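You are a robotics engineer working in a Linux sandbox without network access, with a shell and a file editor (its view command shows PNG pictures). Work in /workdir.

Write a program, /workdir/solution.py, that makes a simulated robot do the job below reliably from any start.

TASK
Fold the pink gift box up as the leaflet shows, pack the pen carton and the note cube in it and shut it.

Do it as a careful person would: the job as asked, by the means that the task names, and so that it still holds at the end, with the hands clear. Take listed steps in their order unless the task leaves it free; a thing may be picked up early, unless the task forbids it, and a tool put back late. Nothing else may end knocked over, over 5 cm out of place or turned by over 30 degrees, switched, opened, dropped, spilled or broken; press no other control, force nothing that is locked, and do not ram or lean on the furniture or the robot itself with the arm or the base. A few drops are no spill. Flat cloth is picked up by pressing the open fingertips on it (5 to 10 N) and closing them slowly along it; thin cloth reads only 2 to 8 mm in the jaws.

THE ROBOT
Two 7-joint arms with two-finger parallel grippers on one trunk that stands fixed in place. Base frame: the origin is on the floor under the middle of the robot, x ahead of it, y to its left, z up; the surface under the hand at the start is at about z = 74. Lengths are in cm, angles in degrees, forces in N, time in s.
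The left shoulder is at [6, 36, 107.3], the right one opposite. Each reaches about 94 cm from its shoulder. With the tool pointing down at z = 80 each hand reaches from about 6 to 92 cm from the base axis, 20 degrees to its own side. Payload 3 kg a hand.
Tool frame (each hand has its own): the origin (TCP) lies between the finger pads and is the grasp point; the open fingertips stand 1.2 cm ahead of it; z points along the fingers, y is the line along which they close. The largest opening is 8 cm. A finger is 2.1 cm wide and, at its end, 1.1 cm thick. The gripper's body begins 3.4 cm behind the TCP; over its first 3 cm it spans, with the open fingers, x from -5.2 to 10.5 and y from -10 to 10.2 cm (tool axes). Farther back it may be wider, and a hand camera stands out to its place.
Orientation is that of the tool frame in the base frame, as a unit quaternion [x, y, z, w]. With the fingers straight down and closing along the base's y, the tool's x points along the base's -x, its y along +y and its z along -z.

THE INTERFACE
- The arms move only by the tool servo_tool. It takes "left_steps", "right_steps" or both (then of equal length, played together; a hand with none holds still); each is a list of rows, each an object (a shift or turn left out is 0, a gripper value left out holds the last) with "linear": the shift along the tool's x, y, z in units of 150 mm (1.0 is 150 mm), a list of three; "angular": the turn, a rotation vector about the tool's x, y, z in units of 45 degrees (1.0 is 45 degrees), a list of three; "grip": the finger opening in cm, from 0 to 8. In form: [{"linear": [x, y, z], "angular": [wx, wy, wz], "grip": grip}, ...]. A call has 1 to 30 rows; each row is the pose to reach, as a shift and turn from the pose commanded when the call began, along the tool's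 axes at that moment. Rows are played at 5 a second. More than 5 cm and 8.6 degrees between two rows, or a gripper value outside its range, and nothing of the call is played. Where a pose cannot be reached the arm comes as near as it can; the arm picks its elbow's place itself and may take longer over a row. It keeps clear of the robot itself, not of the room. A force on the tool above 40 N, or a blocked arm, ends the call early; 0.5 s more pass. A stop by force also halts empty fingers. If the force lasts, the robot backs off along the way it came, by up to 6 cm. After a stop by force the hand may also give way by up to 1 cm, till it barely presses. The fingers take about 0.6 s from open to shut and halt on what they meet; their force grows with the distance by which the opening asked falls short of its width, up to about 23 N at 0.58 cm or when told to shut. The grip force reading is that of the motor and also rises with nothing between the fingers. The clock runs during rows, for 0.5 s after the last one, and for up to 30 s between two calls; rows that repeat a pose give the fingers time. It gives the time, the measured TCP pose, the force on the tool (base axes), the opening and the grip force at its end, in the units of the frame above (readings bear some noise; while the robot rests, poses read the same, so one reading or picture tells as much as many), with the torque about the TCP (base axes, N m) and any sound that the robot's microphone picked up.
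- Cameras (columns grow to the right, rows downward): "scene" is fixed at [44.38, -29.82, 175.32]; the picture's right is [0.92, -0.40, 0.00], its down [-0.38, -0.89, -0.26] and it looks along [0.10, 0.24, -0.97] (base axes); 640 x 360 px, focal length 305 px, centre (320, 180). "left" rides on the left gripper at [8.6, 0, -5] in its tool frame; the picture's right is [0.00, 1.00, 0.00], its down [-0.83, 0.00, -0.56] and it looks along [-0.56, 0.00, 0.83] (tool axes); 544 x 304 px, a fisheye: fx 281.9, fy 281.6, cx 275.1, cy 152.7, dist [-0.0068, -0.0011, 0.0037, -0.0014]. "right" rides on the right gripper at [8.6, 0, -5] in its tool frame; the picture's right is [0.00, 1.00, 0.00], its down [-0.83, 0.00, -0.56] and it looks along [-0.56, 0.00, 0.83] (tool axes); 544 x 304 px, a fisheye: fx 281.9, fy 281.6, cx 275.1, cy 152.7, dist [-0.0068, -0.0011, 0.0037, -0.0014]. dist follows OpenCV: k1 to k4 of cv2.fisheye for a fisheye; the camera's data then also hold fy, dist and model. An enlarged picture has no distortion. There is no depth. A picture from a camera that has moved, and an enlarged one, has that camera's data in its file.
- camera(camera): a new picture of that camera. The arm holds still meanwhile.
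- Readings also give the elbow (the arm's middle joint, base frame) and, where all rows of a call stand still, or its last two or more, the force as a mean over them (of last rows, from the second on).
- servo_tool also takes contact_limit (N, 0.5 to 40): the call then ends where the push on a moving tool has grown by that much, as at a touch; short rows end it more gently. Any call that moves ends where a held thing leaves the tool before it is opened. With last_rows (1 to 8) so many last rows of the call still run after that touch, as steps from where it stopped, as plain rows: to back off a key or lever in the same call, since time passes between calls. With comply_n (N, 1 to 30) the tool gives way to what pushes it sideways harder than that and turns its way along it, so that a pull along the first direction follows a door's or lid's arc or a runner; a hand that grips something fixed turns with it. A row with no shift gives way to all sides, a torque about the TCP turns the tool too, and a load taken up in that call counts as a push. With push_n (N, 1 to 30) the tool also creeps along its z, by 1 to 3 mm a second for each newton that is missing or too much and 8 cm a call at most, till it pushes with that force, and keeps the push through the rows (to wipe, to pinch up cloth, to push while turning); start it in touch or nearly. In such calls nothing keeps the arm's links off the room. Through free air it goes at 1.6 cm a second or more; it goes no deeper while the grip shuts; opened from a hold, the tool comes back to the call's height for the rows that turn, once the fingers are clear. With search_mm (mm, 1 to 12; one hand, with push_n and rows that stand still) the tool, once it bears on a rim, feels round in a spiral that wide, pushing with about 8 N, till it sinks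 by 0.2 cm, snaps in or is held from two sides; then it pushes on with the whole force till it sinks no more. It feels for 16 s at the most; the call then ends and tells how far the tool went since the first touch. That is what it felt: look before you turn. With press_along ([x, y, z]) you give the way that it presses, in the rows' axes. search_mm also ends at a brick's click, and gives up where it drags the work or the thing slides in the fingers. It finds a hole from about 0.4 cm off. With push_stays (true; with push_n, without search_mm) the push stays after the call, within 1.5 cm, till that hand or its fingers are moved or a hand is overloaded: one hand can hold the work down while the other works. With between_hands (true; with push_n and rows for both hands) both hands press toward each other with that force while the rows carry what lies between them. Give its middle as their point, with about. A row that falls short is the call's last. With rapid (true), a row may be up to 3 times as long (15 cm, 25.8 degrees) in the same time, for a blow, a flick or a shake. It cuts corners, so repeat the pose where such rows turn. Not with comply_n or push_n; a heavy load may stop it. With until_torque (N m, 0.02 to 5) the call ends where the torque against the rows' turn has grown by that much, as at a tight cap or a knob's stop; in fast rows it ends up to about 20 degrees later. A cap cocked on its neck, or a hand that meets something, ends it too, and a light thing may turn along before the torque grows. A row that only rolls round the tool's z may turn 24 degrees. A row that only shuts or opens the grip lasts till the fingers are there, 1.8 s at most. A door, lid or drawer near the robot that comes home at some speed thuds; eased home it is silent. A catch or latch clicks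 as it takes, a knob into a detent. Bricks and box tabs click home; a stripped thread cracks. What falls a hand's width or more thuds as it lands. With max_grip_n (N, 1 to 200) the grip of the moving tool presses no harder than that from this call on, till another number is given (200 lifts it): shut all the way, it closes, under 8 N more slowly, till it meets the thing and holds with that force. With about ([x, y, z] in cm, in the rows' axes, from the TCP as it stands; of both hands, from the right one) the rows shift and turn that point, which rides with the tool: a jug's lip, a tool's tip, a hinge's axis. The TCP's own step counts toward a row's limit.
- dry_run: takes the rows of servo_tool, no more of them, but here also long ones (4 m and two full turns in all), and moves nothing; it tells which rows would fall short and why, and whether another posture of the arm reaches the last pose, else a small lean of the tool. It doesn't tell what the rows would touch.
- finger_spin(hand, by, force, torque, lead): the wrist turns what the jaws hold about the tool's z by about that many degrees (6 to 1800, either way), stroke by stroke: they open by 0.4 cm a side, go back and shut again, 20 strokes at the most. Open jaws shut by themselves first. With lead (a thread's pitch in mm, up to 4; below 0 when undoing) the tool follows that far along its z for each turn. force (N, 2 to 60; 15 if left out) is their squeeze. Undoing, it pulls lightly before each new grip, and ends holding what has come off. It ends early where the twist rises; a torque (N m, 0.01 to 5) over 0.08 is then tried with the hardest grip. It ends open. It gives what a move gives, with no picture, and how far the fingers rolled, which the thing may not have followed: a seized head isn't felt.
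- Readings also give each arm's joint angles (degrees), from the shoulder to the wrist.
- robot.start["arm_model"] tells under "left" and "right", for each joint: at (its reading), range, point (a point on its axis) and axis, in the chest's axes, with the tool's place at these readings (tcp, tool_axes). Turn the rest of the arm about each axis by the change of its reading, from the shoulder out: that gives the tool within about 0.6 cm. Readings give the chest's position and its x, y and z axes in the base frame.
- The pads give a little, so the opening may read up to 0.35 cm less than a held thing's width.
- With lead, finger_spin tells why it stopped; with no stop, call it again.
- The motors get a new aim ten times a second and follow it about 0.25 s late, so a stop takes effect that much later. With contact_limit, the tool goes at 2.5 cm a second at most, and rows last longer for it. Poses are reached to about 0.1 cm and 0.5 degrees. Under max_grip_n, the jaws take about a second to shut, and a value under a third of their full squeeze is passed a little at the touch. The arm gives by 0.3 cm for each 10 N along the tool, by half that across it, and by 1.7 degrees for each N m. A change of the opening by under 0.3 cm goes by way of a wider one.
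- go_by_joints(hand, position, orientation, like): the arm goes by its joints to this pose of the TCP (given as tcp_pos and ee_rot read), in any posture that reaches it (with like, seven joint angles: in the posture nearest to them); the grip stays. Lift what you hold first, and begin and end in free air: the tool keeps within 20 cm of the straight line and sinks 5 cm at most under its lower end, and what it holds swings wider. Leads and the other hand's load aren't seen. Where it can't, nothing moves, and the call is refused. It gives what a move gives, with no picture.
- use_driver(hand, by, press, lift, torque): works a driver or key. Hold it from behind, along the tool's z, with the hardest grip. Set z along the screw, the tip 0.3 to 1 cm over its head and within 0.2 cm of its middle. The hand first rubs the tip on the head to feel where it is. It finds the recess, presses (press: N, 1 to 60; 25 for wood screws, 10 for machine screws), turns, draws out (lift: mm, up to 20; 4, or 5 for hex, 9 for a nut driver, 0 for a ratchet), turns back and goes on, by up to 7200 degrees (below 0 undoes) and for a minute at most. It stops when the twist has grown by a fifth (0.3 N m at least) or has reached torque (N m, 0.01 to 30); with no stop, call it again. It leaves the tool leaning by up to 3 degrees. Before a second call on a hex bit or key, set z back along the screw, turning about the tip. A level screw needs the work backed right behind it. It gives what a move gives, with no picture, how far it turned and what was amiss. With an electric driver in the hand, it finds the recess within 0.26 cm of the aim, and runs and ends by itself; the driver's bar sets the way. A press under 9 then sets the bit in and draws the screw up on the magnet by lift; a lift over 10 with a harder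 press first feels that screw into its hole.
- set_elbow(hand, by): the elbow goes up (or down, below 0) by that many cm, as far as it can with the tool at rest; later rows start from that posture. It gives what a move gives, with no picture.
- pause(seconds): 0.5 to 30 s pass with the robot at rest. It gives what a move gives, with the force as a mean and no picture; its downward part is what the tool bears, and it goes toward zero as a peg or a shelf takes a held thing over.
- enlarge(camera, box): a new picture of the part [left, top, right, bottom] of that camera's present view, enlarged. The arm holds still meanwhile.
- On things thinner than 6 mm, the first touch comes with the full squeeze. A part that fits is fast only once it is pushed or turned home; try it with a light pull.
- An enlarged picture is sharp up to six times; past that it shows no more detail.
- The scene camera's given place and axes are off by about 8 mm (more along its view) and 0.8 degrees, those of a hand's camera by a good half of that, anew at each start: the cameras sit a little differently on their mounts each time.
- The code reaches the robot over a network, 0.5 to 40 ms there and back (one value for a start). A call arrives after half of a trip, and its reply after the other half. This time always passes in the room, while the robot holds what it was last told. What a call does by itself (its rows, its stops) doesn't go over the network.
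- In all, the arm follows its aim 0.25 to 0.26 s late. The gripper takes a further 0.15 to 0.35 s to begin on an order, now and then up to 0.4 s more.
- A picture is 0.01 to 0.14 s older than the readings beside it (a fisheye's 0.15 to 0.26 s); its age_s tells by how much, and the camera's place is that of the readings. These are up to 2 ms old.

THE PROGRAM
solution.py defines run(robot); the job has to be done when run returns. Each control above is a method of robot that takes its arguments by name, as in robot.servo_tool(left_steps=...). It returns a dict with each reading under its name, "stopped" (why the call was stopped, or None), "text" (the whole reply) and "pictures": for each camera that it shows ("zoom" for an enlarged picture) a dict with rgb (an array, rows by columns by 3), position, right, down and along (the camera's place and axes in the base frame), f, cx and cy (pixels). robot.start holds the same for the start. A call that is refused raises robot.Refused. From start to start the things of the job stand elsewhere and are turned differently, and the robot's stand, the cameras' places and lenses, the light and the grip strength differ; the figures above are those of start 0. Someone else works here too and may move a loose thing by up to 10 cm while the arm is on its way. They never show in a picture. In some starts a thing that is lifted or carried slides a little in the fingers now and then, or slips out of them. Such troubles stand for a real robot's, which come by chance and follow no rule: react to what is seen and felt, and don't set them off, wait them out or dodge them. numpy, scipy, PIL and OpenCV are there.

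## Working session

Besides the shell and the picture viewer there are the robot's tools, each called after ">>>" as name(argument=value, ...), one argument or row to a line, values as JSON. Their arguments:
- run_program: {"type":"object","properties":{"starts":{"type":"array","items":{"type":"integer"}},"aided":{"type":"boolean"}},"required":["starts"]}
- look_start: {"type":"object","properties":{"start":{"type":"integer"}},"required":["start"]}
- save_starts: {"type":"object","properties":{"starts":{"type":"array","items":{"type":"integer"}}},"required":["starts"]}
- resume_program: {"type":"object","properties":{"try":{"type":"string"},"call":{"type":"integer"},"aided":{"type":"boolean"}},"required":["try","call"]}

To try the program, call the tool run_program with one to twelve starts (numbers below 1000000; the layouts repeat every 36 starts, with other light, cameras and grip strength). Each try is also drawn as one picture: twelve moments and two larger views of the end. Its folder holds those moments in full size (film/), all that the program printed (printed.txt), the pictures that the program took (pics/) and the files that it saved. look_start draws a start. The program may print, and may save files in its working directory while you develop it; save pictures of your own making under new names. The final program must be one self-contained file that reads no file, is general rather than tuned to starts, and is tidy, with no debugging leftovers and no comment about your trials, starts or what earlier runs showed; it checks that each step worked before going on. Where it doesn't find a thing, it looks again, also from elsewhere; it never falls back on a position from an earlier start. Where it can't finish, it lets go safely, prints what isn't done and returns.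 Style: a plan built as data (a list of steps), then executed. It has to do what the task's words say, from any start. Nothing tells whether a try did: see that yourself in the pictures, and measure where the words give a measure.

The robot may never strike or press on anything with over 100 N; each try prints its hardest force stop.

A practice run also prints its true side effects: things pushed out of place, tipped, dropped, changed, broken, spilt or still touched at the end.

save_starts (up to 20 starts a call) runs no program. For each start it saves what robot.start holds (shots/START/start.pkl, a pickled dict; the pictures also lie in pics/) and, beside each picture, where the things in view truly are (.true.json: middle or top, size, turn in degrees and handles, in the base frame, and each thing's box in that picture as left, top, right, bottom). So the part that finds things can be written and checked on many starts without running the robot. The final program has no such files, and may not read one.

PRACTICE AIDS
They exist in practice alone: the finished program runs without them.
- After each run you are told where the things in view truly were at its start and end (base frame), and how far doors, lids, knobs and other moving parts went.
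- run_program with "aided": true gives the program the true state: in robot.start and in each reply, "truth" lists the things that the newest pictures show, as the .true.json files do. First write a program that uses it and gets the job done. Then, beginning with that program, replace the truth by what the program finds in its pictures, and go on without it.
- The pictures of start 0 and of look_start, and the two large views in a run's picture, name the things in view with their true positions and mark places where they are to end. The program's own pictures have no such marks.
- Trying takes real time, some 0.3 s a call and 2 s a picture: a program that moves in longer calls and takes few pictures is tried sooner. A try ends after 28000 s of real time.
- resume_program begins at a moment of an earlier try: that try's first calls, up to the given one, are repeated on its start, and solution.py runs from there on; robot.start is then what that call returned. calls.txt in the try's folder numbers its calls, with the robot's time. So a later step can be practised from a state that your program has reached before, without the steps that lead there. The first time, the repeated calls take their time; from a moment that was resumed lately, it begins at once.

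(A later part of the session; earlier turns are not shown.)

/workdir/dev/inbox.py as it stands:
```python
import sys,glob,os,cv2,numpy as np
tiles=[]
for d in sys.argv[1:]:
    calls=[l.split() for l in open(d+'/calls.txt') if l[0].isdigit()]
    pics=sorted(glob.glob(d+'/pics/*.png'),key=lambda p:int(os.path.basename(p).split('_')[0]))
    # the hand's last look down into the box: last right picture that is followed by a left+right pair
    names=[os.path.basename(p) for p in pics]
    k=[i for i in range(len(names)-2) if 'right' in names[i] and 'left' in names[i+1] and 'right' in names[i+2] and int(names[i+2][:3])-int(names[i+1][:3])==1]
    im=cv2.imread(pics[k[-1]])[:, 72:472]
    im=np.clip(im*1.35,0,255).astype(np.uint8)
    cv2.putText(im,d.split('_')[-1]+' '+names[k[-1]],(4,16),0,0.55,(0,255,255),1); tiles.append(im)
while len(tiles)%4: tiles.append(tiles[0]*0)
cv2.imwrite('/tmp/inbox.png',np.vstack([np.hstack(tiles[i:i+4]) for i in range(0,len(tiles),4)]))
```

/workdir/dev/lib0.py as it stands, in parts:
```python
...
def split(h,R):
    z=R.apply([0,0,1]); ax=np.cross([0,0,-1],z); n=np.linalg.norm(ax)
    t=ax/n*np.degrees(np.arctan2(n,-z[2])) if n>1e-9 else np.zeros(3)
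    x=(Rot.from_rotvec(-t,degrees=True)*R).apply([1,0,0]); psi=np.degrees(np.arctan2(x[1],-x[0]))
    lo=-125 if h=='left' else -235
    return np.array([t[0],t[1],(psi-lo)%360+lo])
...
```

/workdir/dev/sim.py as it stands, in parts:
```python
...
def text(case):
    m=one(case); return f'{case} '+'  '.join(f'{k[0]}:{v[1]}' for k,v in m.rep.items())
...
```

```bash
cd /workdir; cat src/f_close.py; cat src/z_plan.py
```

```text
# ---------------------------------------------------------------- wings and tuck flap

WING_SWEEP = ((12.3, 4.6, 11.5), (11.8, 3.4, 11.5), (11, 2.4, 11.8), (9.9, 1.8, 12.4),
              (8.6, 1.8, 13), (7.4, 2, 13), (6.3, 2.3, 13))


def fold_wing(job, side):
    """Sweep the lid's wing round with one finger and pinch it flat, so that it springs back to just past square."""
    arms, turn = job.arms, from_side(side, 35)

    def behind(u, v, z):
        return job.at(side * (u + 0.6), v + 3.85, z, turn, 5.5)

    arms.move(side, job.at(side * 25, 4, 16, from_side(side, 60), 5.5), job.at(side * 22, 10, 13, turn))
    arms.stage(side, behind(18, 8.4, 11.5))
    arms.move(side, behind(12.3, 8.4, 11.5), speed=3)
    arms.move(side, *(behind(*spot) for spot in WING_SWEEP), STILL, speed=0.6)
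    arms.move(side, *(job.at(side * 6.9, 6.3, 13, grip=opening) for opening in (5, 4, 3, 2, 0, 0, 0, 0, 0, 0)))
    layers = arms.gap(side)
    arms.move(side, *[job.at(side * 6.9, 5, 13, grip=5)] * 3, job.at(side * 16, 5, 16), speed=2)
    arms.move(side, job.at(side * 25, 0, 20, from_side(side, 60)))
    require(0.36 < layers < 0.8, "the wing has not come round")
    job.folds["wing", side] = 95


def on_lid(ajar, along):
    """v and z of a point on the lid, this far from its crease, when the lid is this many degrees from shut."""
    c, s = cos_sin(ajar)
    return np.array([np.interp(ajar, (92, 110), (5.9, 6.45)) - along * c, 5.63 + along * s])


def lid_ajar(job):
    """How many degrees the lid is from shut."""
    return 180 - job.folds["back"] - job.folds["lid"]


def on_flap(job, ajar, tilt, out=1.1, grip=None):
    """Jaws on the tuck flap, which leans to the front by tilt."""
    c, s = cos_sin(tilt)
    return job.at(-4.5, *(on_lid(ajar, LID) + out * np.array([-s, c])), along_wall(LEFT, 90 - tilt, 7), grip)


def fold_flap(job):
    """Keep the tuck flap upright and lay the lid back under it. The lid stays leaning back, clear for packing."""
    arms = job.arms
    arms.move(LEFT, job.at(-25, 2, 28, upright(-1, 0), 5))
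    arms.swing(LEFT, job.at(-22, 5, 28, upright(-1, 0)), ELBOW_OUT)
    arms.stage(LEFT, job.at(-8, 6.5, 28), on_flap(job, 93, 0, out=6.5))
    arms.move(LEFT, on_flap(job, 93, 0), speed=2)
    require(0.12 < arms.grip(LEFT, 0) < 0.5, "the tuck flap is not in the fingers")
    laying_back = [on_flap(job, ajar, np.interp(ajar, (116, 170), (0, 17))) for ajar in sweep(93, 170, 6)]
    arms.move(LEFT, *laying_back, *[STILL] * 5)
    arms.move(LEFT, *(on_flap(job, ajar, 16) for ajar in sweep(162, 128, 7)))
    arms.grip(LEFT, 4)
    arms.move(LEFT, on_flap(job, 128, 16, out=8), job.at(-24, 6, 24, upright(-1, 0), 8), speed=3)
    job.folds.update(back=84, lid=-31, flap=52)
    measure(job, [LEFT], {"lid": 8, "flap": 10})
    require(job.folds["flap"] > 35 and lid_ajar(job) > 118, "tuck flap and lid are not bent as they should be")


# ---------------------------------------------------------------- packing

Berth = namedtuple("Berth", "v turn roll lean release opening")
Berth.__doc__ = "Where an item goes, how the hand is held, and the height and opening at which it lets go."
BERTHS = {PEN: Berth(-2.25, upright(-1, 0), 90, 0, 3.9, 4.7), CUBE: Berth(3.05, FACING, 0, 12, 2.0, 6.5)}
OFF_MIDDLE, CARRYING = 1.0, 8.0


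def pen_in_fingers(job, lean):
    """The middle of the carried pen carton, from the hand's own picture; None if it is gone or hangs askew."""
    view, (tip, turn, _) = job.look(PEN.hand), job.arms.pose(PEN.hand)
    faces = [face * (1, 1, -1) + (0, 0, PEN.size[2] - GRASP_DEPTH) for face in block_faces(PEN.size)]

    def faces_of(values, eye=None):
        return [tip + (turn * about("y", lean + values[3])).apply(face + values[:3]) for face in faces]

    def overlap(values):
        covered = view.cover(faces_of(values)) > 0
        return (covered & view.colours["blue"]).sum() - (covered & (view.colours["wood"] | view.colours["pink"])).sum()

    guesses = [np.array([slid - OFF_MIDDLE, 0, 0, tilt])
               for slid, tilt in product(sweep(-2.5, 2.5, 0.25), (0, -6, 6, 12))]
    values, share = fit_outline([view], faces_of, max(guesses, key=overlap), (0.5, 0.2, 0.3, 5), PEN.colour)
    well_held = share > 0.3 and abs(values[0] + OFF_MIDDLE) < 3 and abs(values[3]) < 15
    return np.vstack(faces_of(values)).mean(0) if well_held else None


def let_pen_down(job, u, v, lean):
    """The carton has to lie in the very middle, to leave room for the lid's wings at both its ends."""
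    arms, side = job.arms, PEN.hand
    for height in (CARRYING, BERTHS[PEN].release):
        arms.move(side, job.at(u, v, height), STILL, speed=0.8, contact_limit=6)
        middle = pen_in_fingers(job, lean) if holding(job, PEN) else None
        if middle is None:
            return False
        u -= job.box.local(middle)[0]
        arms.move(side, job.at(u, v, job.box.local(arms.aim[side].tip)[2]), STILL, speed=0.5, contact_limit=6)
    return True


def let_cube_down(job, u, v):
    """A cube that comes to stand on the pen carton's edge is tried again a little further back."""
    arms, side, release = job.arms, CUBE.hand, BERTHS[CUBE].release
    for further in (0, 0.3, 0.6):
        height = job.box.local(arms.pose(side).tip)[2]
        if height > release + 0.6 and holding(job, CUBE):
            arms.move(side, job.at(u, v + further, min(height + 0.4, CARRYING)), STILL, speed=0.8)
            arms.move(side, job.at(u, v + further, release), STILL, speed=0.8, contact_limit=6)
    return holding(job, CUBE)


def lower_into_box(job, item, lean):
    """Carry the held item in from the front and let it down over its berth. Tells whether it is still well held."""
    arms, side, berth = job.arms, item.hand, BERTHS[item]
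    u, v, _ = (0, berth.v, 0) + OFF_MIDDLE * berth.turn.apply([1, 0, 0])
    turn = berth.turn * about("y", -lean)
    if not arms.move(side, job.at(side * 25, -8, 4.5, turn), job.at(side * 21, -8, CARRYING), speed=3.5):
        return False
    measure(job, [-side])
    arms.stage(side, job.at(0, -8, CARRYING), job.at(u, v, CARRYING), speed=3.5)
    return let_pen_down(job, u, v, lean) if item is PEN else let_cube_down(job, u, v)


def packed(job, item, view):
    """Does this picture from above show the item on its berth?"""
    place, _ = fit_item(item, Place(*job.box.point((0, BERTHS[item].v, 0))[:2], job.box.yaw), [view], CARD)
    u, v, _ = job.box.local((place.x, place.y, 0))
    top = view.cover([place.point(block_faces(item.size)[1])]) > 0
    inside = abs(u) < 9 - item.size[0] / 2 and abs(v) < 6.6 - item.size[1] / 2
    return inside and view.colours[item.colour][top].mean() > 0.2


def pack(job, item):
    """Put the item on its berth in the box, and fetch it again if it is lost on the way."""
    arms, side, berth = job.arms, item.hand, BERTHS[item]
    for _ in range(6):
        lean = pick_up(job, item, berth.roll, berth.lean, OFF_MIDDLE)
        arrived = lower_into_box(job, item, lean)
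        arms.grip(side, berth.opening)
        arms.move(side, arms.shifted(side, (0, 0, 5)), speed=1.5)
        u, v, _ = job.box.local(arms.aim[side].tip)
        if not arrived:
            arms.move(side, job.at(u, min(v, -2), 24))
        arms.stage(side, job.at(0, -2.5 * (item is PEN), 14, berth.turn, 8))
        view = job.look(side)
        arms.move(side, job.at(0, -9, 16), job.at(side * 27, -9, 22))
        measure_afresh(job)
        if packed(job, item, view):
            return
        job.items[item] = find_item(job, item, job.look_with_both() + [job.look("scene")])
        u, v, _ = job.box.local((*job.items[item][:2], 0))
        require(abs(u) > 12 or abs(v) > 8, f"the {item.name} has come to lie badly in the box")
    raise Failed(f"the {item.name} keeps slipping from the fingers")


# ---------------------------------------------------------------- shutting the lid

def behind_lid(job, ajar, gap=0.0):
    """Shut fingertips that push the lid from behind: on its far edge at first, then nearer its crease."""
    (c, s), (lean_c, lean_s) = cos_sin(ajar), cos_sin(15)
    face = on_lid(ajar, np.interp(ajar, (47, 55, 72, 80), (6, 7, 11, LID))) + (CARD / 2 + gap) * np.array([s, c])
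    tip = face + 1.05 * np.clip((ajar - 15) / 4, -1, 1) * np.array([lean_c, -lean_s])
    tip -= np.interp(ajar, (67, 80), (0, 0.9)) * np.array([lean_s, lean_c])
    way = job.at(0, *tip, upright(0, 1) * about("y", -15), 0)
    return way._replace(turn=reaching(LEFT, job.box.point((0, tip[0] + 3.5, 0))) * way.turn)


def at_front(job, v, z):
    """Fingertips that point at the box from the front, one on either side of the front wall's notch."""
    return job.at(0, v, z, from_front(35), 4)


def bring_lid_down(job):
    """With the right hand as a stop on the front wall, push the lid till it is two thirds shut."""
    arms, ajar = job.arms, max(lid_ajar(job) + 3, 55)
    start = behind_lid(job, ajar, gap=1.5)
    arms.together({LEFT: [job.at(-24, 8, 27, upright(-1, 1), 0), job.at(-12, 17, 27, upright(0, 1)),
                          start._replace(tip=np.append(start.tip[:2], TABLE + 25))],
                   RIGHT: [job.at(22, -14, 18, upright(1, 0), 4), job.at(10, -16, 14, upright(0.3, 1)),
                           at_front(job, -14, 7)]})
    arms.settle({LEFT: [start], RIGHT: [at_front(job, -8, 6.2)]}, speed=3)
    arms.move(RIGHT, at_front(job, -6.2, 5.7))
    arms.move(LEFT, *(behind_lid(job, angle) for angle in sweep(ajar, 35, 4)), STILL)
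    arms.move(RIGHT, at_front(job, -7.5, 6.1), at_front(job, -12, 6.5), at_front(job, -12, 13), STILL, speed=2)
    job.folds.update(back=90, lid=54, flap=50)
    measure(job, [RIGHT], {"lid": 3, "flap": 5})


def bend_flap_under(job, lower):
    """Bend the flap under from the front, this much lower than usual. Tells whether the box stayed about where it was.

    The fingertips keep sliding up the flap, which presses the lid against the other hand and so holds the box.
    """
    def depth_seen():
        place, _, _ = fit_box(job.box, job.folds, {"lid": 3}, [job.look(LEFT)])
        return job.box.local((place.x, place.y, 0))[1]

    before = depth_seen()
    bending = ((-8.6, 12.6), (-7.6, 11.2), (-6.6, 10.05), (-5.85, 9.3), (-5.3, 8.95 - lower), (-4.42, 8.95 - lower))
    job.arms.move(RIGHT, *(at_front(job, *spot) for spot in bending), STILL, speed=0.4, contact_limit=18)
    slid = np.clip(depth_seen() - before, 0, 3)
    job.box = Place(*job.box.point((0, slid, 0))[:2], job.box.yaw)
    return slid < 0.4


def tuck_flap_in(job, lower):
    """Lower the bent flap behind the front wall with both hands. Tells whether it met no resistance."""
    arms, ajar = job.arms, sweep(35, 17, 1.2)
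    depths = np.interp(ajar, (17, 22.5, 28.5, 35), (-5.35, -5.02, -4.75, -4.42))
    heights = np.interp(ajar, (17, 22.5, 28.5, 35), (6.7, 7.3 - lower / 3, 8.05 - lower / 1.5, 8.95 - lower))
    entered = arms.together({LEFT: [behind_lid(job, angle) for angle in ajar],
                             RIGHT: [at_front(job, *spot) for spot in zip(depths, heights)]}, contact_limit=11)
    arms.move(RIGHT, at_front(job, -9, 6.9), at_front(job, -9, 4), speed=1)
    return entered and arms.force(LEFT)[2] < 11


def press_lid_home(job):
    """Press the lid down and push the front wall upright. Tells whether the lid came to bear on the box."""
    arms = job.arms
    shut = WALL + CARD / 2 + corner_drop(arms.aim[LEFT].turn)
    arms.move(LEFT, job.at(0, -0.3, shut - 0.5), speed=0.25, contact_limit=16)
    home = arms.pose(LEFT).tip[2] - TABLE < shut + 0.3 and arms.force(LEFT)[2] > 4
    arms.move(RIGHT, at_front(job, -6.6, 4), STILL, STILL, speed=0.4, contact_limit=5)
    return home


def back_off_lid(job):
    arms = job.arms
    arms.together({LEFT: [arms.shifted(LEFT, (0, 0, 1)), job.at(0, 7, 22)],
                   RIGHT: [at_front(job, -9, 4.5), at_front(job, -15, 11)]}, speed=2)
    arms.move(RIGHT, job.at(12, -16, 16, upright(0.5, 1)), job.at(24, -12, 20, upright(1, 0)))


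def lid_stands_open(job):
    """Seen from behind, a lid or flap that is not down hides the strip in front of the box."""
    job.arms.stage(LEFT, job.at(0, 7, 22, upright(0, 1), 8))
    job.arms.wait(3)
    view = job.look(LEFT)
    strip = view.cover([job.box.point(dense([(u, v, WALL + CARD) for u, v in mirrored([(7, -7.2), (7, -8.2)])]))]) > 0
    job.arms.move(LEFT, job.at(-16, 4, 27, upright(-1, 1)))
    return view.colours["pink"][strip].mean() > 0.25


def shut_lid(job):
    """Tuck the flap in and press the lid home; if it springs open, try again with the fingertips lower."""
    for lower in (0, 0.3, 0.5, 0.5):
        bring_lid_down(job)
        home = bend_flap_under(job, lower) and tuck_flap_in(job, lower) and press_lid_home(job)
        back_off_lid(job)
        stays_shut = not lid_stands_open(job)
        stand_by(job, LEFT, RIGHT)
        if home and stays_shut:
            return
        job.folds.update(back=90, lid=50, flap=55)
        measure(job, SIDES, {"lid": 8}, [{"lid": 10}, {"lid": 30}, {"lid": 85, "flap": 90}])
    raise Failed("the tuck flap does not go in")


# ---------------------------------------------------------------- the plan

PLAN = [
    ("look over the table", survey),
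    ("set the pen carton aside", set_aside, PEN),
    ("set the note cube aside", set_aside, CUBE),
    ("slide the flat box to the table's edge", slide_to_edge),
    ("lift the front wall", break_front_crease),
    ("carry the box onto the table", carry_blank_in),
    ("bend the back crease", break_back_crease),
    ("stand the front wall up", set_front_wall),
    ("stand the back wall up", set_back_wall),
    ("hold the box with the right hand", hold_box, RIGHT, 7, 12, 2.4),
    ("fold the left ears in", fold_ears, LEFT),
    ("raise the left side", raise_side, LEFT, 73),
    ("fold the left inner wall over", fold_inner_wall, LEFT, 73),
    ("hold the back wall upright", steady_lid, RIGHT),
    ("lock the left side", lock_side, LEFT),
    ("let go of the back wall", leave_lid, RIGHT),
    ("look at the box", measure_afresh),
    ("hold the box with the left hand", hold_box, LEFT, 7, 12, 2.4),
    ("fold the right ears in", fold_ears, RIGHT),
    ("press the right ears home", press_ears_home, RIGHT),
    ("raise the right side", raise_side, RIGHT, 85),
    ("fold the right inner wall over", fold_inner_wall, RIGHT, 85),
    ("lock the right side", lock_side, RIGHT),
    ("fold the right wing", fold_wing, RIGHT),
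    ("let go of the box", release_box),
    ("hold the box with the right hand", hold_box, RIGHT, 1.6, 7, 3.2),
    ("fold the left wing", fold_wing, LEFT),
    ("fold the tuck flap", fold_flap),
    ("let go of the box", release_box),
    ("pack the pen carton", pack, PEN),
    ("pack the note cube", pack, CUBE),
    ("shut the lid", shut_lid),
]


def let_go_safely(job):
    """Set down what is carried, open the jaws and draw both hands back."""
    arms = job.arms
    for side in SIDES:
        with suppress(Failed, job.robot.Refused):
            if arms.holds(side) and arms.gap(side) > 3:
                arms.move(side, arms.shifted(side, (0, 0, TABLE - arms.aim[side].tip[2])), speed=1, contact_limit=5)
            arms.grip(side, arms.gap(side) + 2)
        with suppress(Failed, job.robot.Refused):
            back = arms.aim[side].turn.apply([0, 0, -7])
            arms.move(side, arms.shifted(side, back), arms.shifted(side, back + (0, 0, 12)), speed=2)


def run(robot):
    job = Job(robot)
    for number, (title, step, *details) in enumerate(PLAN):
        try:
            step(job, *details)
            require(job.anchor is None or job.anchor.holds(), "the front wall has slipped from the fingers")
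        except (Failed, robot.Refused, ValueError, IndexError) as trouble:
            let_go_safely(job)
            print(f"Could not {title}: {trouble}.")
            print("Not done:", "; ".join(entry[0] for entry in PLAN[number:]))
            return
    print("The box is folded, packed and shut.")
```

```bash
cd /workdir; python3 dev/inbox.py runs/097*; wc -l runs/097*/calls.txt; tail -130 runs/097_start112/calls.txt | cut -c1-220; ls runs/097_start112/pics | tail -40
```

```text
  416 runs/097_start112/calls.txt
  344 runs/097_start113/calls.txt
  338 runs/097_start114/calls.txt
  343 runs/097_start115/calls.txt
  327 runs/097_start116/calls.txt
  345 runs/097_start117/calls.txt
  339 runs/097_start118/calls.txt
  370 runs/097_start119/calls.txt
  324 runs/097_start120/calls.txt
  327 runs/097_start121/calls.txt
  319 runs/097_start122/calls.txt
  339 runs/097_start123/calls.txt
 4131 total
287 603.1 s servo_tool
288 604.2 s servo_tool
289 606.5 s servo_tool
290 609.6 s servo_tool
291 614.1 s go_by_joints
292 618.1 s go_by_joints
293 618.1 s camera
294 618.1 s camera
295 624.6 s servo_tool
296 624.6 s camera
297 630.5 s servo_tool
298 632.2 s servo_tool
299 633.1 s servo_tool
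300 636.2 s servo_tool
301 636.2 s camera
302 639.2 s servo_tool
303 640.1 s servo_tool
304 640.1 s camera
305 641.2 s servo_tool
306 643.6 s servo_tool
307 643.6 s camera
308 644.7 s servo_tool
309 646.2 s servo_tool
310 647.5 s servo_tool
311 648.9 s servo_tool
312 648.9 s camera
313 651.2 s servo_tool
314 654.3 s servo_tool
315 655.8 s go_by_joints
316 655.8 s camera
317 655.8 s camera
318 658.6 s servo_tool
319 662.4 s go_by_joints
320 662.4 s camera
321 667.8 s servo_tool
322 669.5 s servo_tool
323 670.5 s servo_tool
324 672.4 s servo_tool
325 672.4 s camera
326 675.5 s servo_tool
327 676.4 s servo_tool
328 679.6 s servo_tool
329 681.1 s servo_tool
330 682.4 s servo_tool
331 683.9 s servo_tool
332 683.9 s camera
333 686.6 s servo_tool
334 687.8 s servo_tool
335 691.6 s go_by_joints
336 691.6 s camera
337 691.6 s camera
338 699.7 s servo_tool
339 702.4 s servo_tool
340 703.1 s servo_tool
341 709.0 s servo_tool
342 711.4 s servo_tool
343 711.4 s camera
344 711.8 s camera
345 717.9 s servo_tool
346 717.9 s camera
347 722.2 s servo_tool
348 724.1 s servo_tool
349 726.5 s servo_tool
350 730.6 s servo_tool
351 732.1 s servo_tool
352 735.6 s pause
353 735.6 s camera
354 737.4 s servo_tool
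355 741.7 s servo_tool
356 741.7 s camera
357 741.7 s camera
358 750.6 s servo_tool
359 752.6 s servo_tool
360 753.3 s servo_tool
361 755.4 s servo_tool
362 757.7 s servo_tool
363 757.7 s camera
364 758.2 s camera
365 764.7 s servo_tool
366 764.7 s camera
367 767.2 s servo_tool
368 771.3 s servo_tool
369 772.8 s servo_tool
370 776.3 s pause
371 776.4 s camera
372 778.1 s servo_tool
373 782.4 s servo_tool
374 782.4 s camera
375 782.4 s camera
376 792.2 s servo_tool
377 794.8 s servo_tool
378 795.6 s servo_tool
379 797.7 s servo_tool
380 800.0 s servo_tool
381 800.0 s camera
382 800.4 s camera
383 806.9 s servo_tool
384 806.9 s camera
385 809.4 s servo_tool
386 813.5 s servo_tool
387 815.0 s servo_tool
388 818.5 s pause
389 818.5 s camera
390 820.3 s servo_tool
391 824.6 s servo_tool
392 826.3 s go_by_joints
393 826.3 s camera
394 826.3 s camera
395 836.5 s servo_tool
396 839.1 s servo_tool
397 839.9 s servo_tool
398 842.0 s servo_tool
399 844.3 s servo_tool
400 844.3 s camera
401 844.7 s camera
402 851.2 s servo_tool
403 851.2 s camera
404 853.7 s servo_tool
405 857.8 s servo_tool
406 859.4 s servo_tool
407 862.9 s pause
408 862.9 s camera
409 864.6 s servo_tool
410 868.9 s servo_tool
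411 868.9 s camera
412 869.0 s camera
413 872.3 s servo_tool
414 874.8 s servo_tool
415 875.9 s servo_tool
416 878.4 s servo_tool
404_left.json
404_left.png
405_right.json
405_right.png
411_right.json
411_right.png
412_left.json
412_left.png
414_left.json
414_left.png
419_left.json
419_left.png
423_left.json
423_left.png
424_right.json
424_right.png
430_right.json
430_right.png
431_left.json
431_left.png
433_left.json
433_left.png
438_left.json
438_left.png
443_left.json
443_left.png
444_right.json
444_right.png
450_right.json
450_right.png
451_left.json
451_left.png
453_left.json
453_left.png
458_left.json
458_left.png
462_left.json
462_left.png
463_right.json
463_right.png
```

View /workdir/runs/097_start112/film.png

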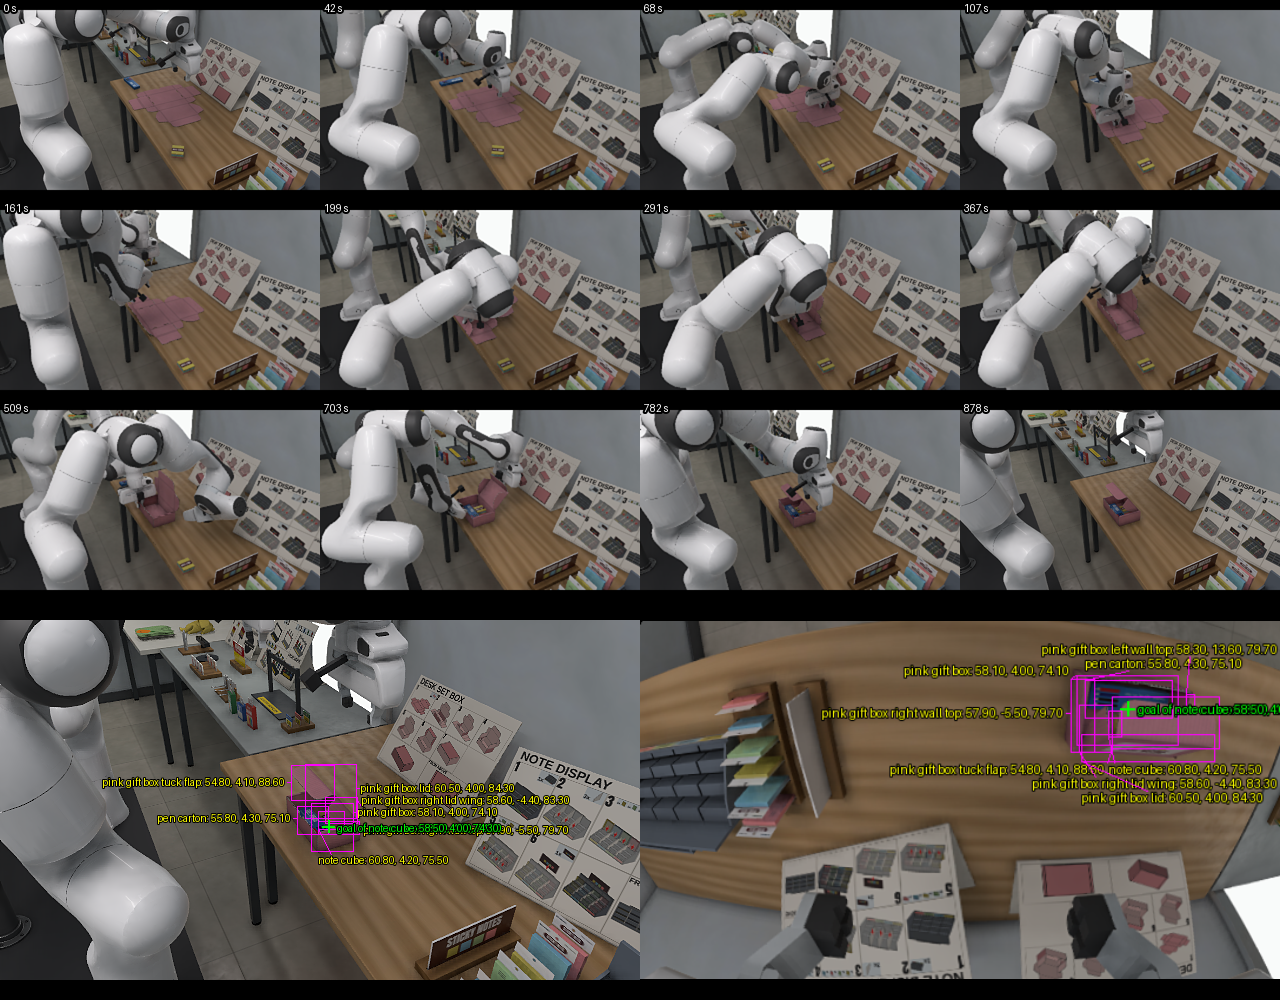

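```bash
cd /workdir; ls runs/097_start112/pics/*.png | tail -32; python3 - <<'E'
from PIL import Image, ImageDraw
import glob
fs=sorted(glob.glob('runs/097_start112/pics/*.png'))[-26:-2]
W,H=544,304
im=Image.new('RGB',(W*3,H*4))
for i,f in enumerate(fs[:12]):
    a=Image.open(f).convert('RGB').resize((W,H)); ImageDraw.Draw(a).text((4,4),f.split('/')[-1],fill='yellow'); im.paste(a,((i%3)*W,(i//3)*H))
im.save('/tmp/a.png')
im=Image.new('RGB',(W*3,H*4))
for i,f in enumerate(fs[12:24]):
    a=Image.open(f).convert('RGB').resize((W,H)); ImageDraw.Draw(a).text((4,4),f.split('/')[-1],fill='yellow'); im.paste(a,((i%3)*W,(i//3)*H))
im.save('/tmp/b.png')
E
```

```text
runs/097_start112/pics/357_left.png
runs/097_start112/pics/361_left.png
runs/097_start112/pics/362_right.png
runs/097_start112/pics/365_right.png
runs/097_start112/pics/371_left.png
runs/097_start112/pics/378_right.png
runs/097_start112/pics/382_left.png
runs/097_start112/pics/383_right.png
runs/097_start112/pics/390_right.png
runs/097_start112/pics/391_left.png
runs/097_start112/pics/393_left.png
runs/097_start112/pics/400_left.png
runs/097_start112/pics/404_left.png
runs/097_start112/pics/405_right.png
runs/097_start112/pics/411_right.png
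runs/097_start112/pics/412_left.png
runs/097_start112/pics/414_left.png
runs/097_start112/pics/419_left.png
runs/097_start112/pics/423_left.png
runs/097_start112/pics/424_right.png
runs/097_start112/pics/430_right.png
runs/097_start112/pics/431_left.png
runs/097_start112/pics/433_left.png
runs/097_start112/pics/438_left.png
runs/097_start112/pics/443_left.png
runs/097_start112/pics/444_right.png
runs/097_start112/pics/450_right.png
runs/097_start112/pics/451_left.png
runs/097_start112/pics/453_left.png
runs/097_start112/pics/458_left.png
runs/097_start112/pics/462_left.png
runs/097_start112/pics/463_right.png
```

View /tmp/a.png

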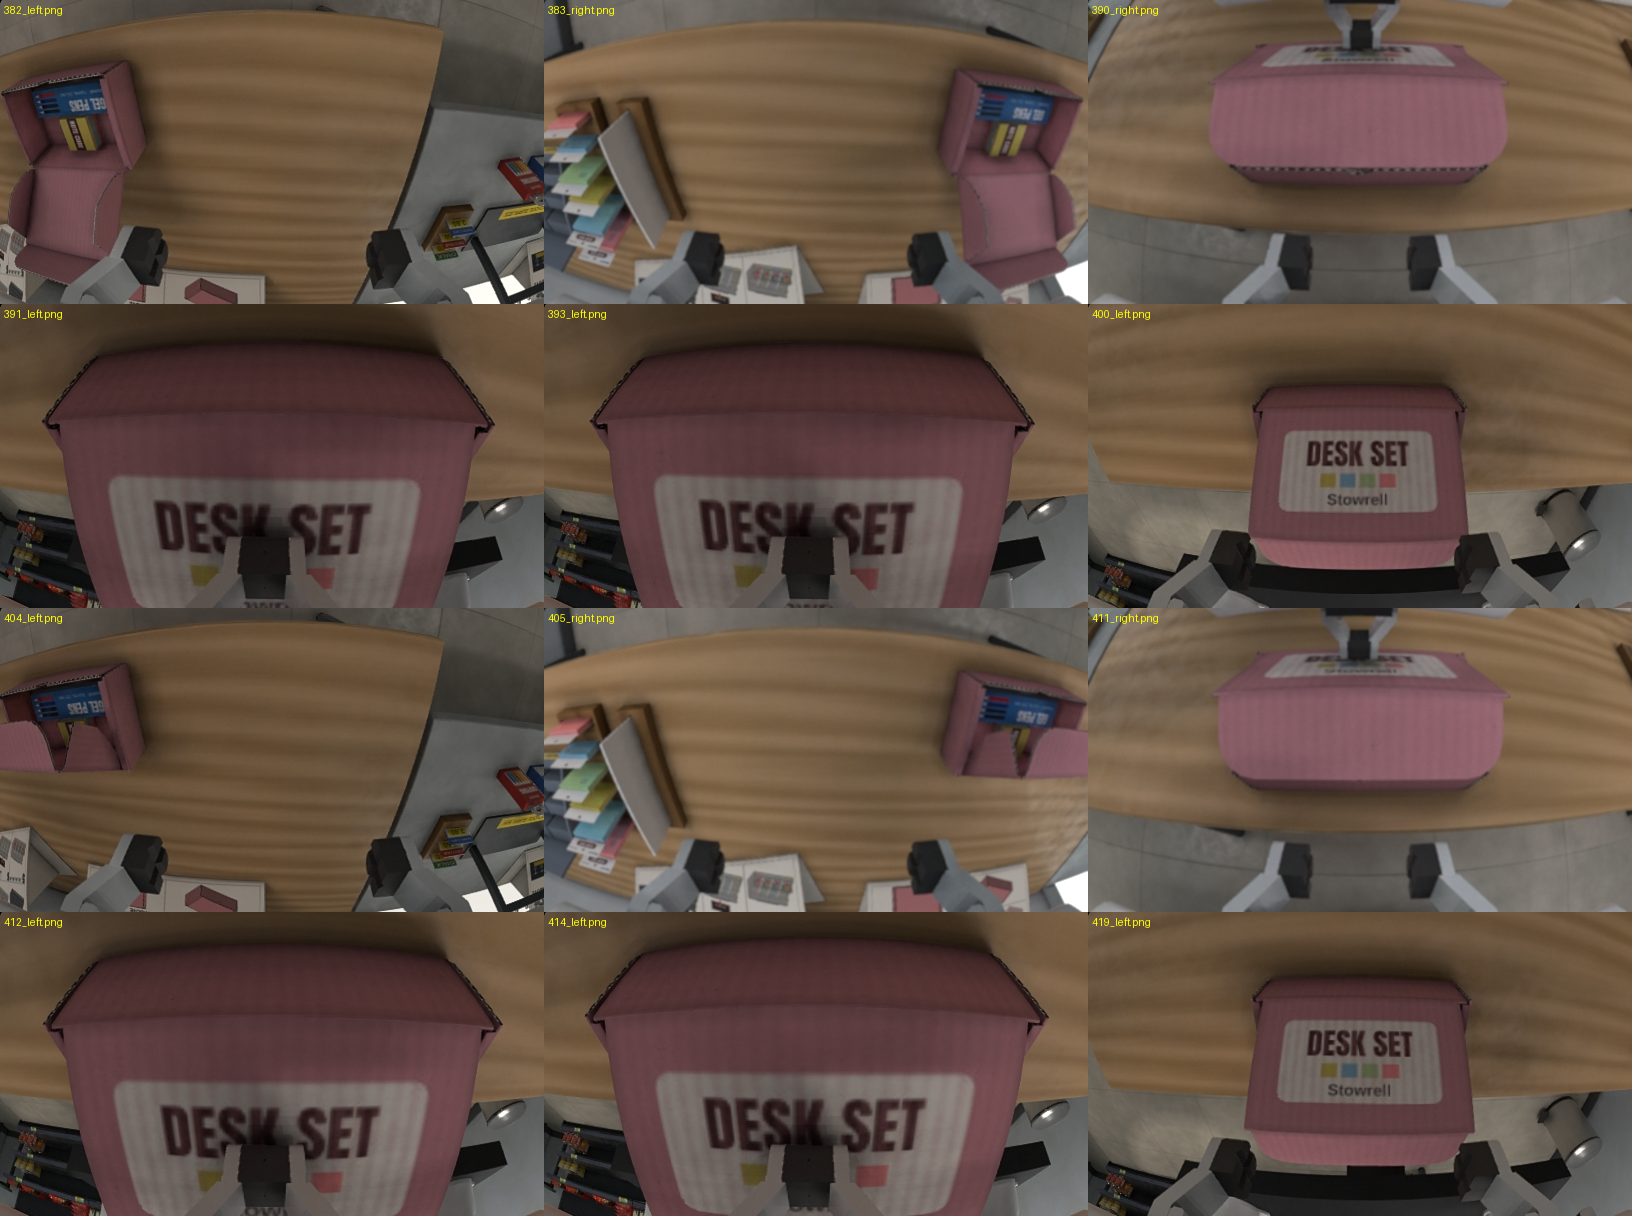

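View /tmp/inbox.png

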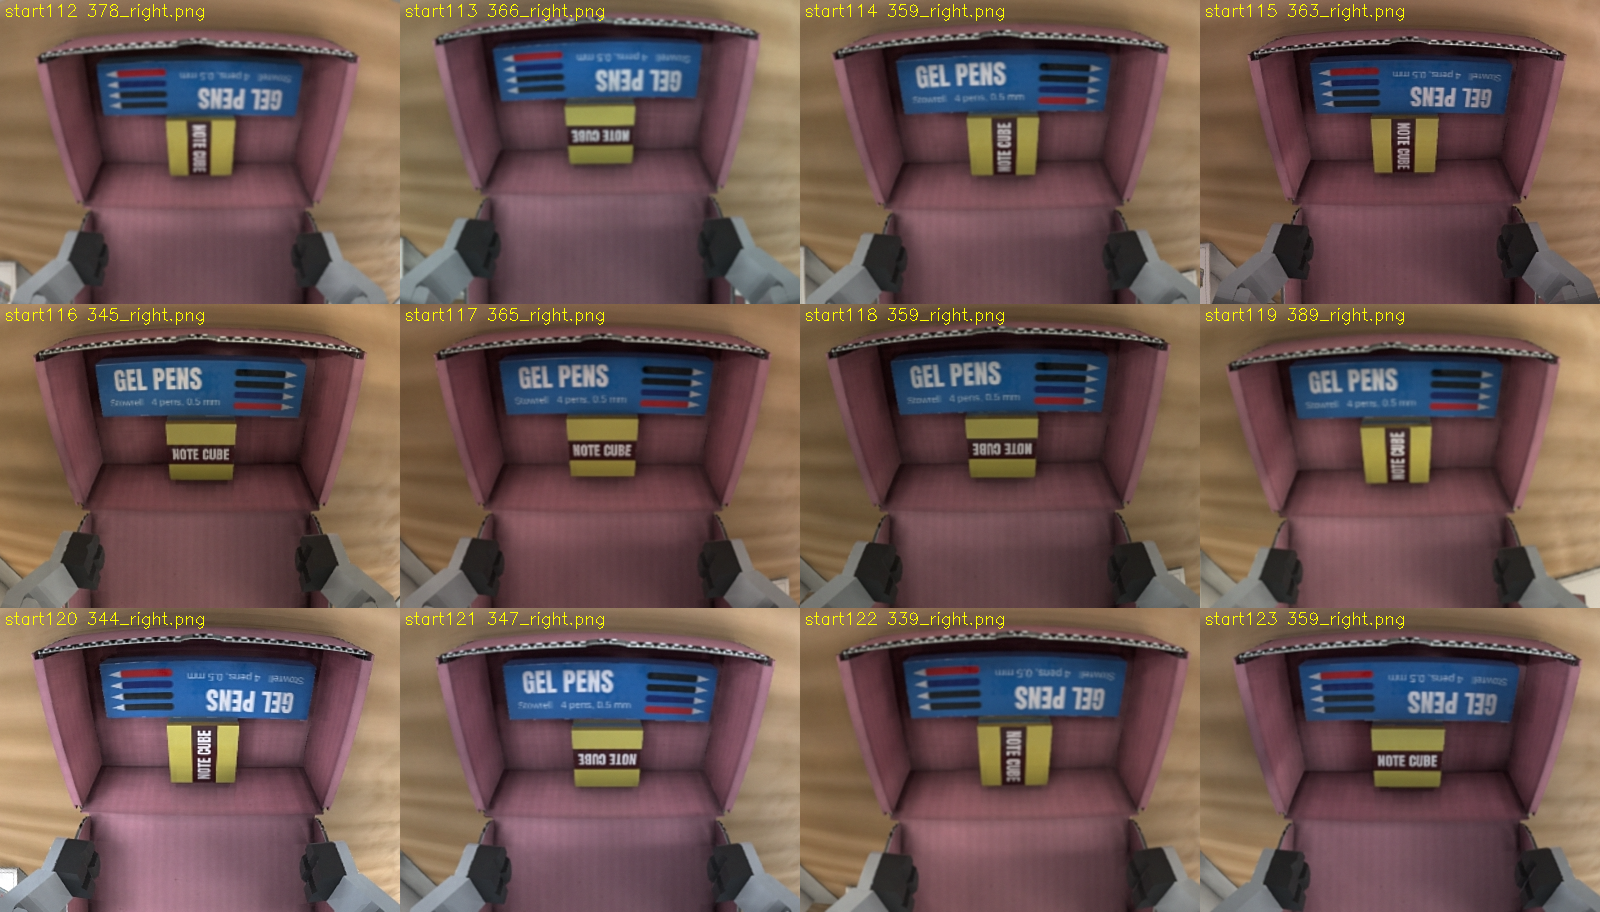

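```bash
cd /workdir; cat dev/b.sh; ls dev; cat dev/inj.py; cat dev/dev.py 2>/dev/null || ls src
```

```text
#!/bin/bash
# build solution.py = src/* + dev tail + stdin ; "final" = no tail
cd /workdir
if [ "$1" = final ]; then cat src/*.py > solution.py; else cat src/*.py dev/tail.py - > solution.py; fi
python3 -m py_compile solution.py
b.sh
berth.py
cap.py
carve.py
carve2.py
carve3.py
final_v1.py
final_v2.py
final_v3.py
fm.py
g8.py
geo.py
ik.py
inbox.py
inj.py
j6.py
l.sh
layouts.pkl
lib0.py
m2.py
mk.sh
mock.py
mt.py
post.py
probe.py
probe2.py
res.py
s.sh
show.py
sim.py
sim5.py
src_before_tidy
st1.py
t_swing.py
tail.py
util.py
v.png
_af=at_front; _N=[0,0]
def at_front(job,v,z): return _af(job,v,z+(1.2 if _N[0]==1 and _N[1] and z>7 else 0))
_b=bring_lid_down
def bring_lid_down(job): _b(job); _N[0]+=1
_wrap('bend_flap_under',lambda a,r:r)
def run(robot):
    _N[1]=int(abs(robot.start['left_tcp_pos'][0])*100)%3==0; log('! INJECT',_N[1])
    dev(robot,peek=False)
a_model.py
b_vision.py
c_arms.py
d_job.py
e_fold.py
f_close.py
z_plan.py
Run 075-077: 'meet other arm' = posture: elbow wandered/flipped shoulder (17), wrist near singular J6~5, J5=65 (18). set_elbow works while gripping but can't unflip.
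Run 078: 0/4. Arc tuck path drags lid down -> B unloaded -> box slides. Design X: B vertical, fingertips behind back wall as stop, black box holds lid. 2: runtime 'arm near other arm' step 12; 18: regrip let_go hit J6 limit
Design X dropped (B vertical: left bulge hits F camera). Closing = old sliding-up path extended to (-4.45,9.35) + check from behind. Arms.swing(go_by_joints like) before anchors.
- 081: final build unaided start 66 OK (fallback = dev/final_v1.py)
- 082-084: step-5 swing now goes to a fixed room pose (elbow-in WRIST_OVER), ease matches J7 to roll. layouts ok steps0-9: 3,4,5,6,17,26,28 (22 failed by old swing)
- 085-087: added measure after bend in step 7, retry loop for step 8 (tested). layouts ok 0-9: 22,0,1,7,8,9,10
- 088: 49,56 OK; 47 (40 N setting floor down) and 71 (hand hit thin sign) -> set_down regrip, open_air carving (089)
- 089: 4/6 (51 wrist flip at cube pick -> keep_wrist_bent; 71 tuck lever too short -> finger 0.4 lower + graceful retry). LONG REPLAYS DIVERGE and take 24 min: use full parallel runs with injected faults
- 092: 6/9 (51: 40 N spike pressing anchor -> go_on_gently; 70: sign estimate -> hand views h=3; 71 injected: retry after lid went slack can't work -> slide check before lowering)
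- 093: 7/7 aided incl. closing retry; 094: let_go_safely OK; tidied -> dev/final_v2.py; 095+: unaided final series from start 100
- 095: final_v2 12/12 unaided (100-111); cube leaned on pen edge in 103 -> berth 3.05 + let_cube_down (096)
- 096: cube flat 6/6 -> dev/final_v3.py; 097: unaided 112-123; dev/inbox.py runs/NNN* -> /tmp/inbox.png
```

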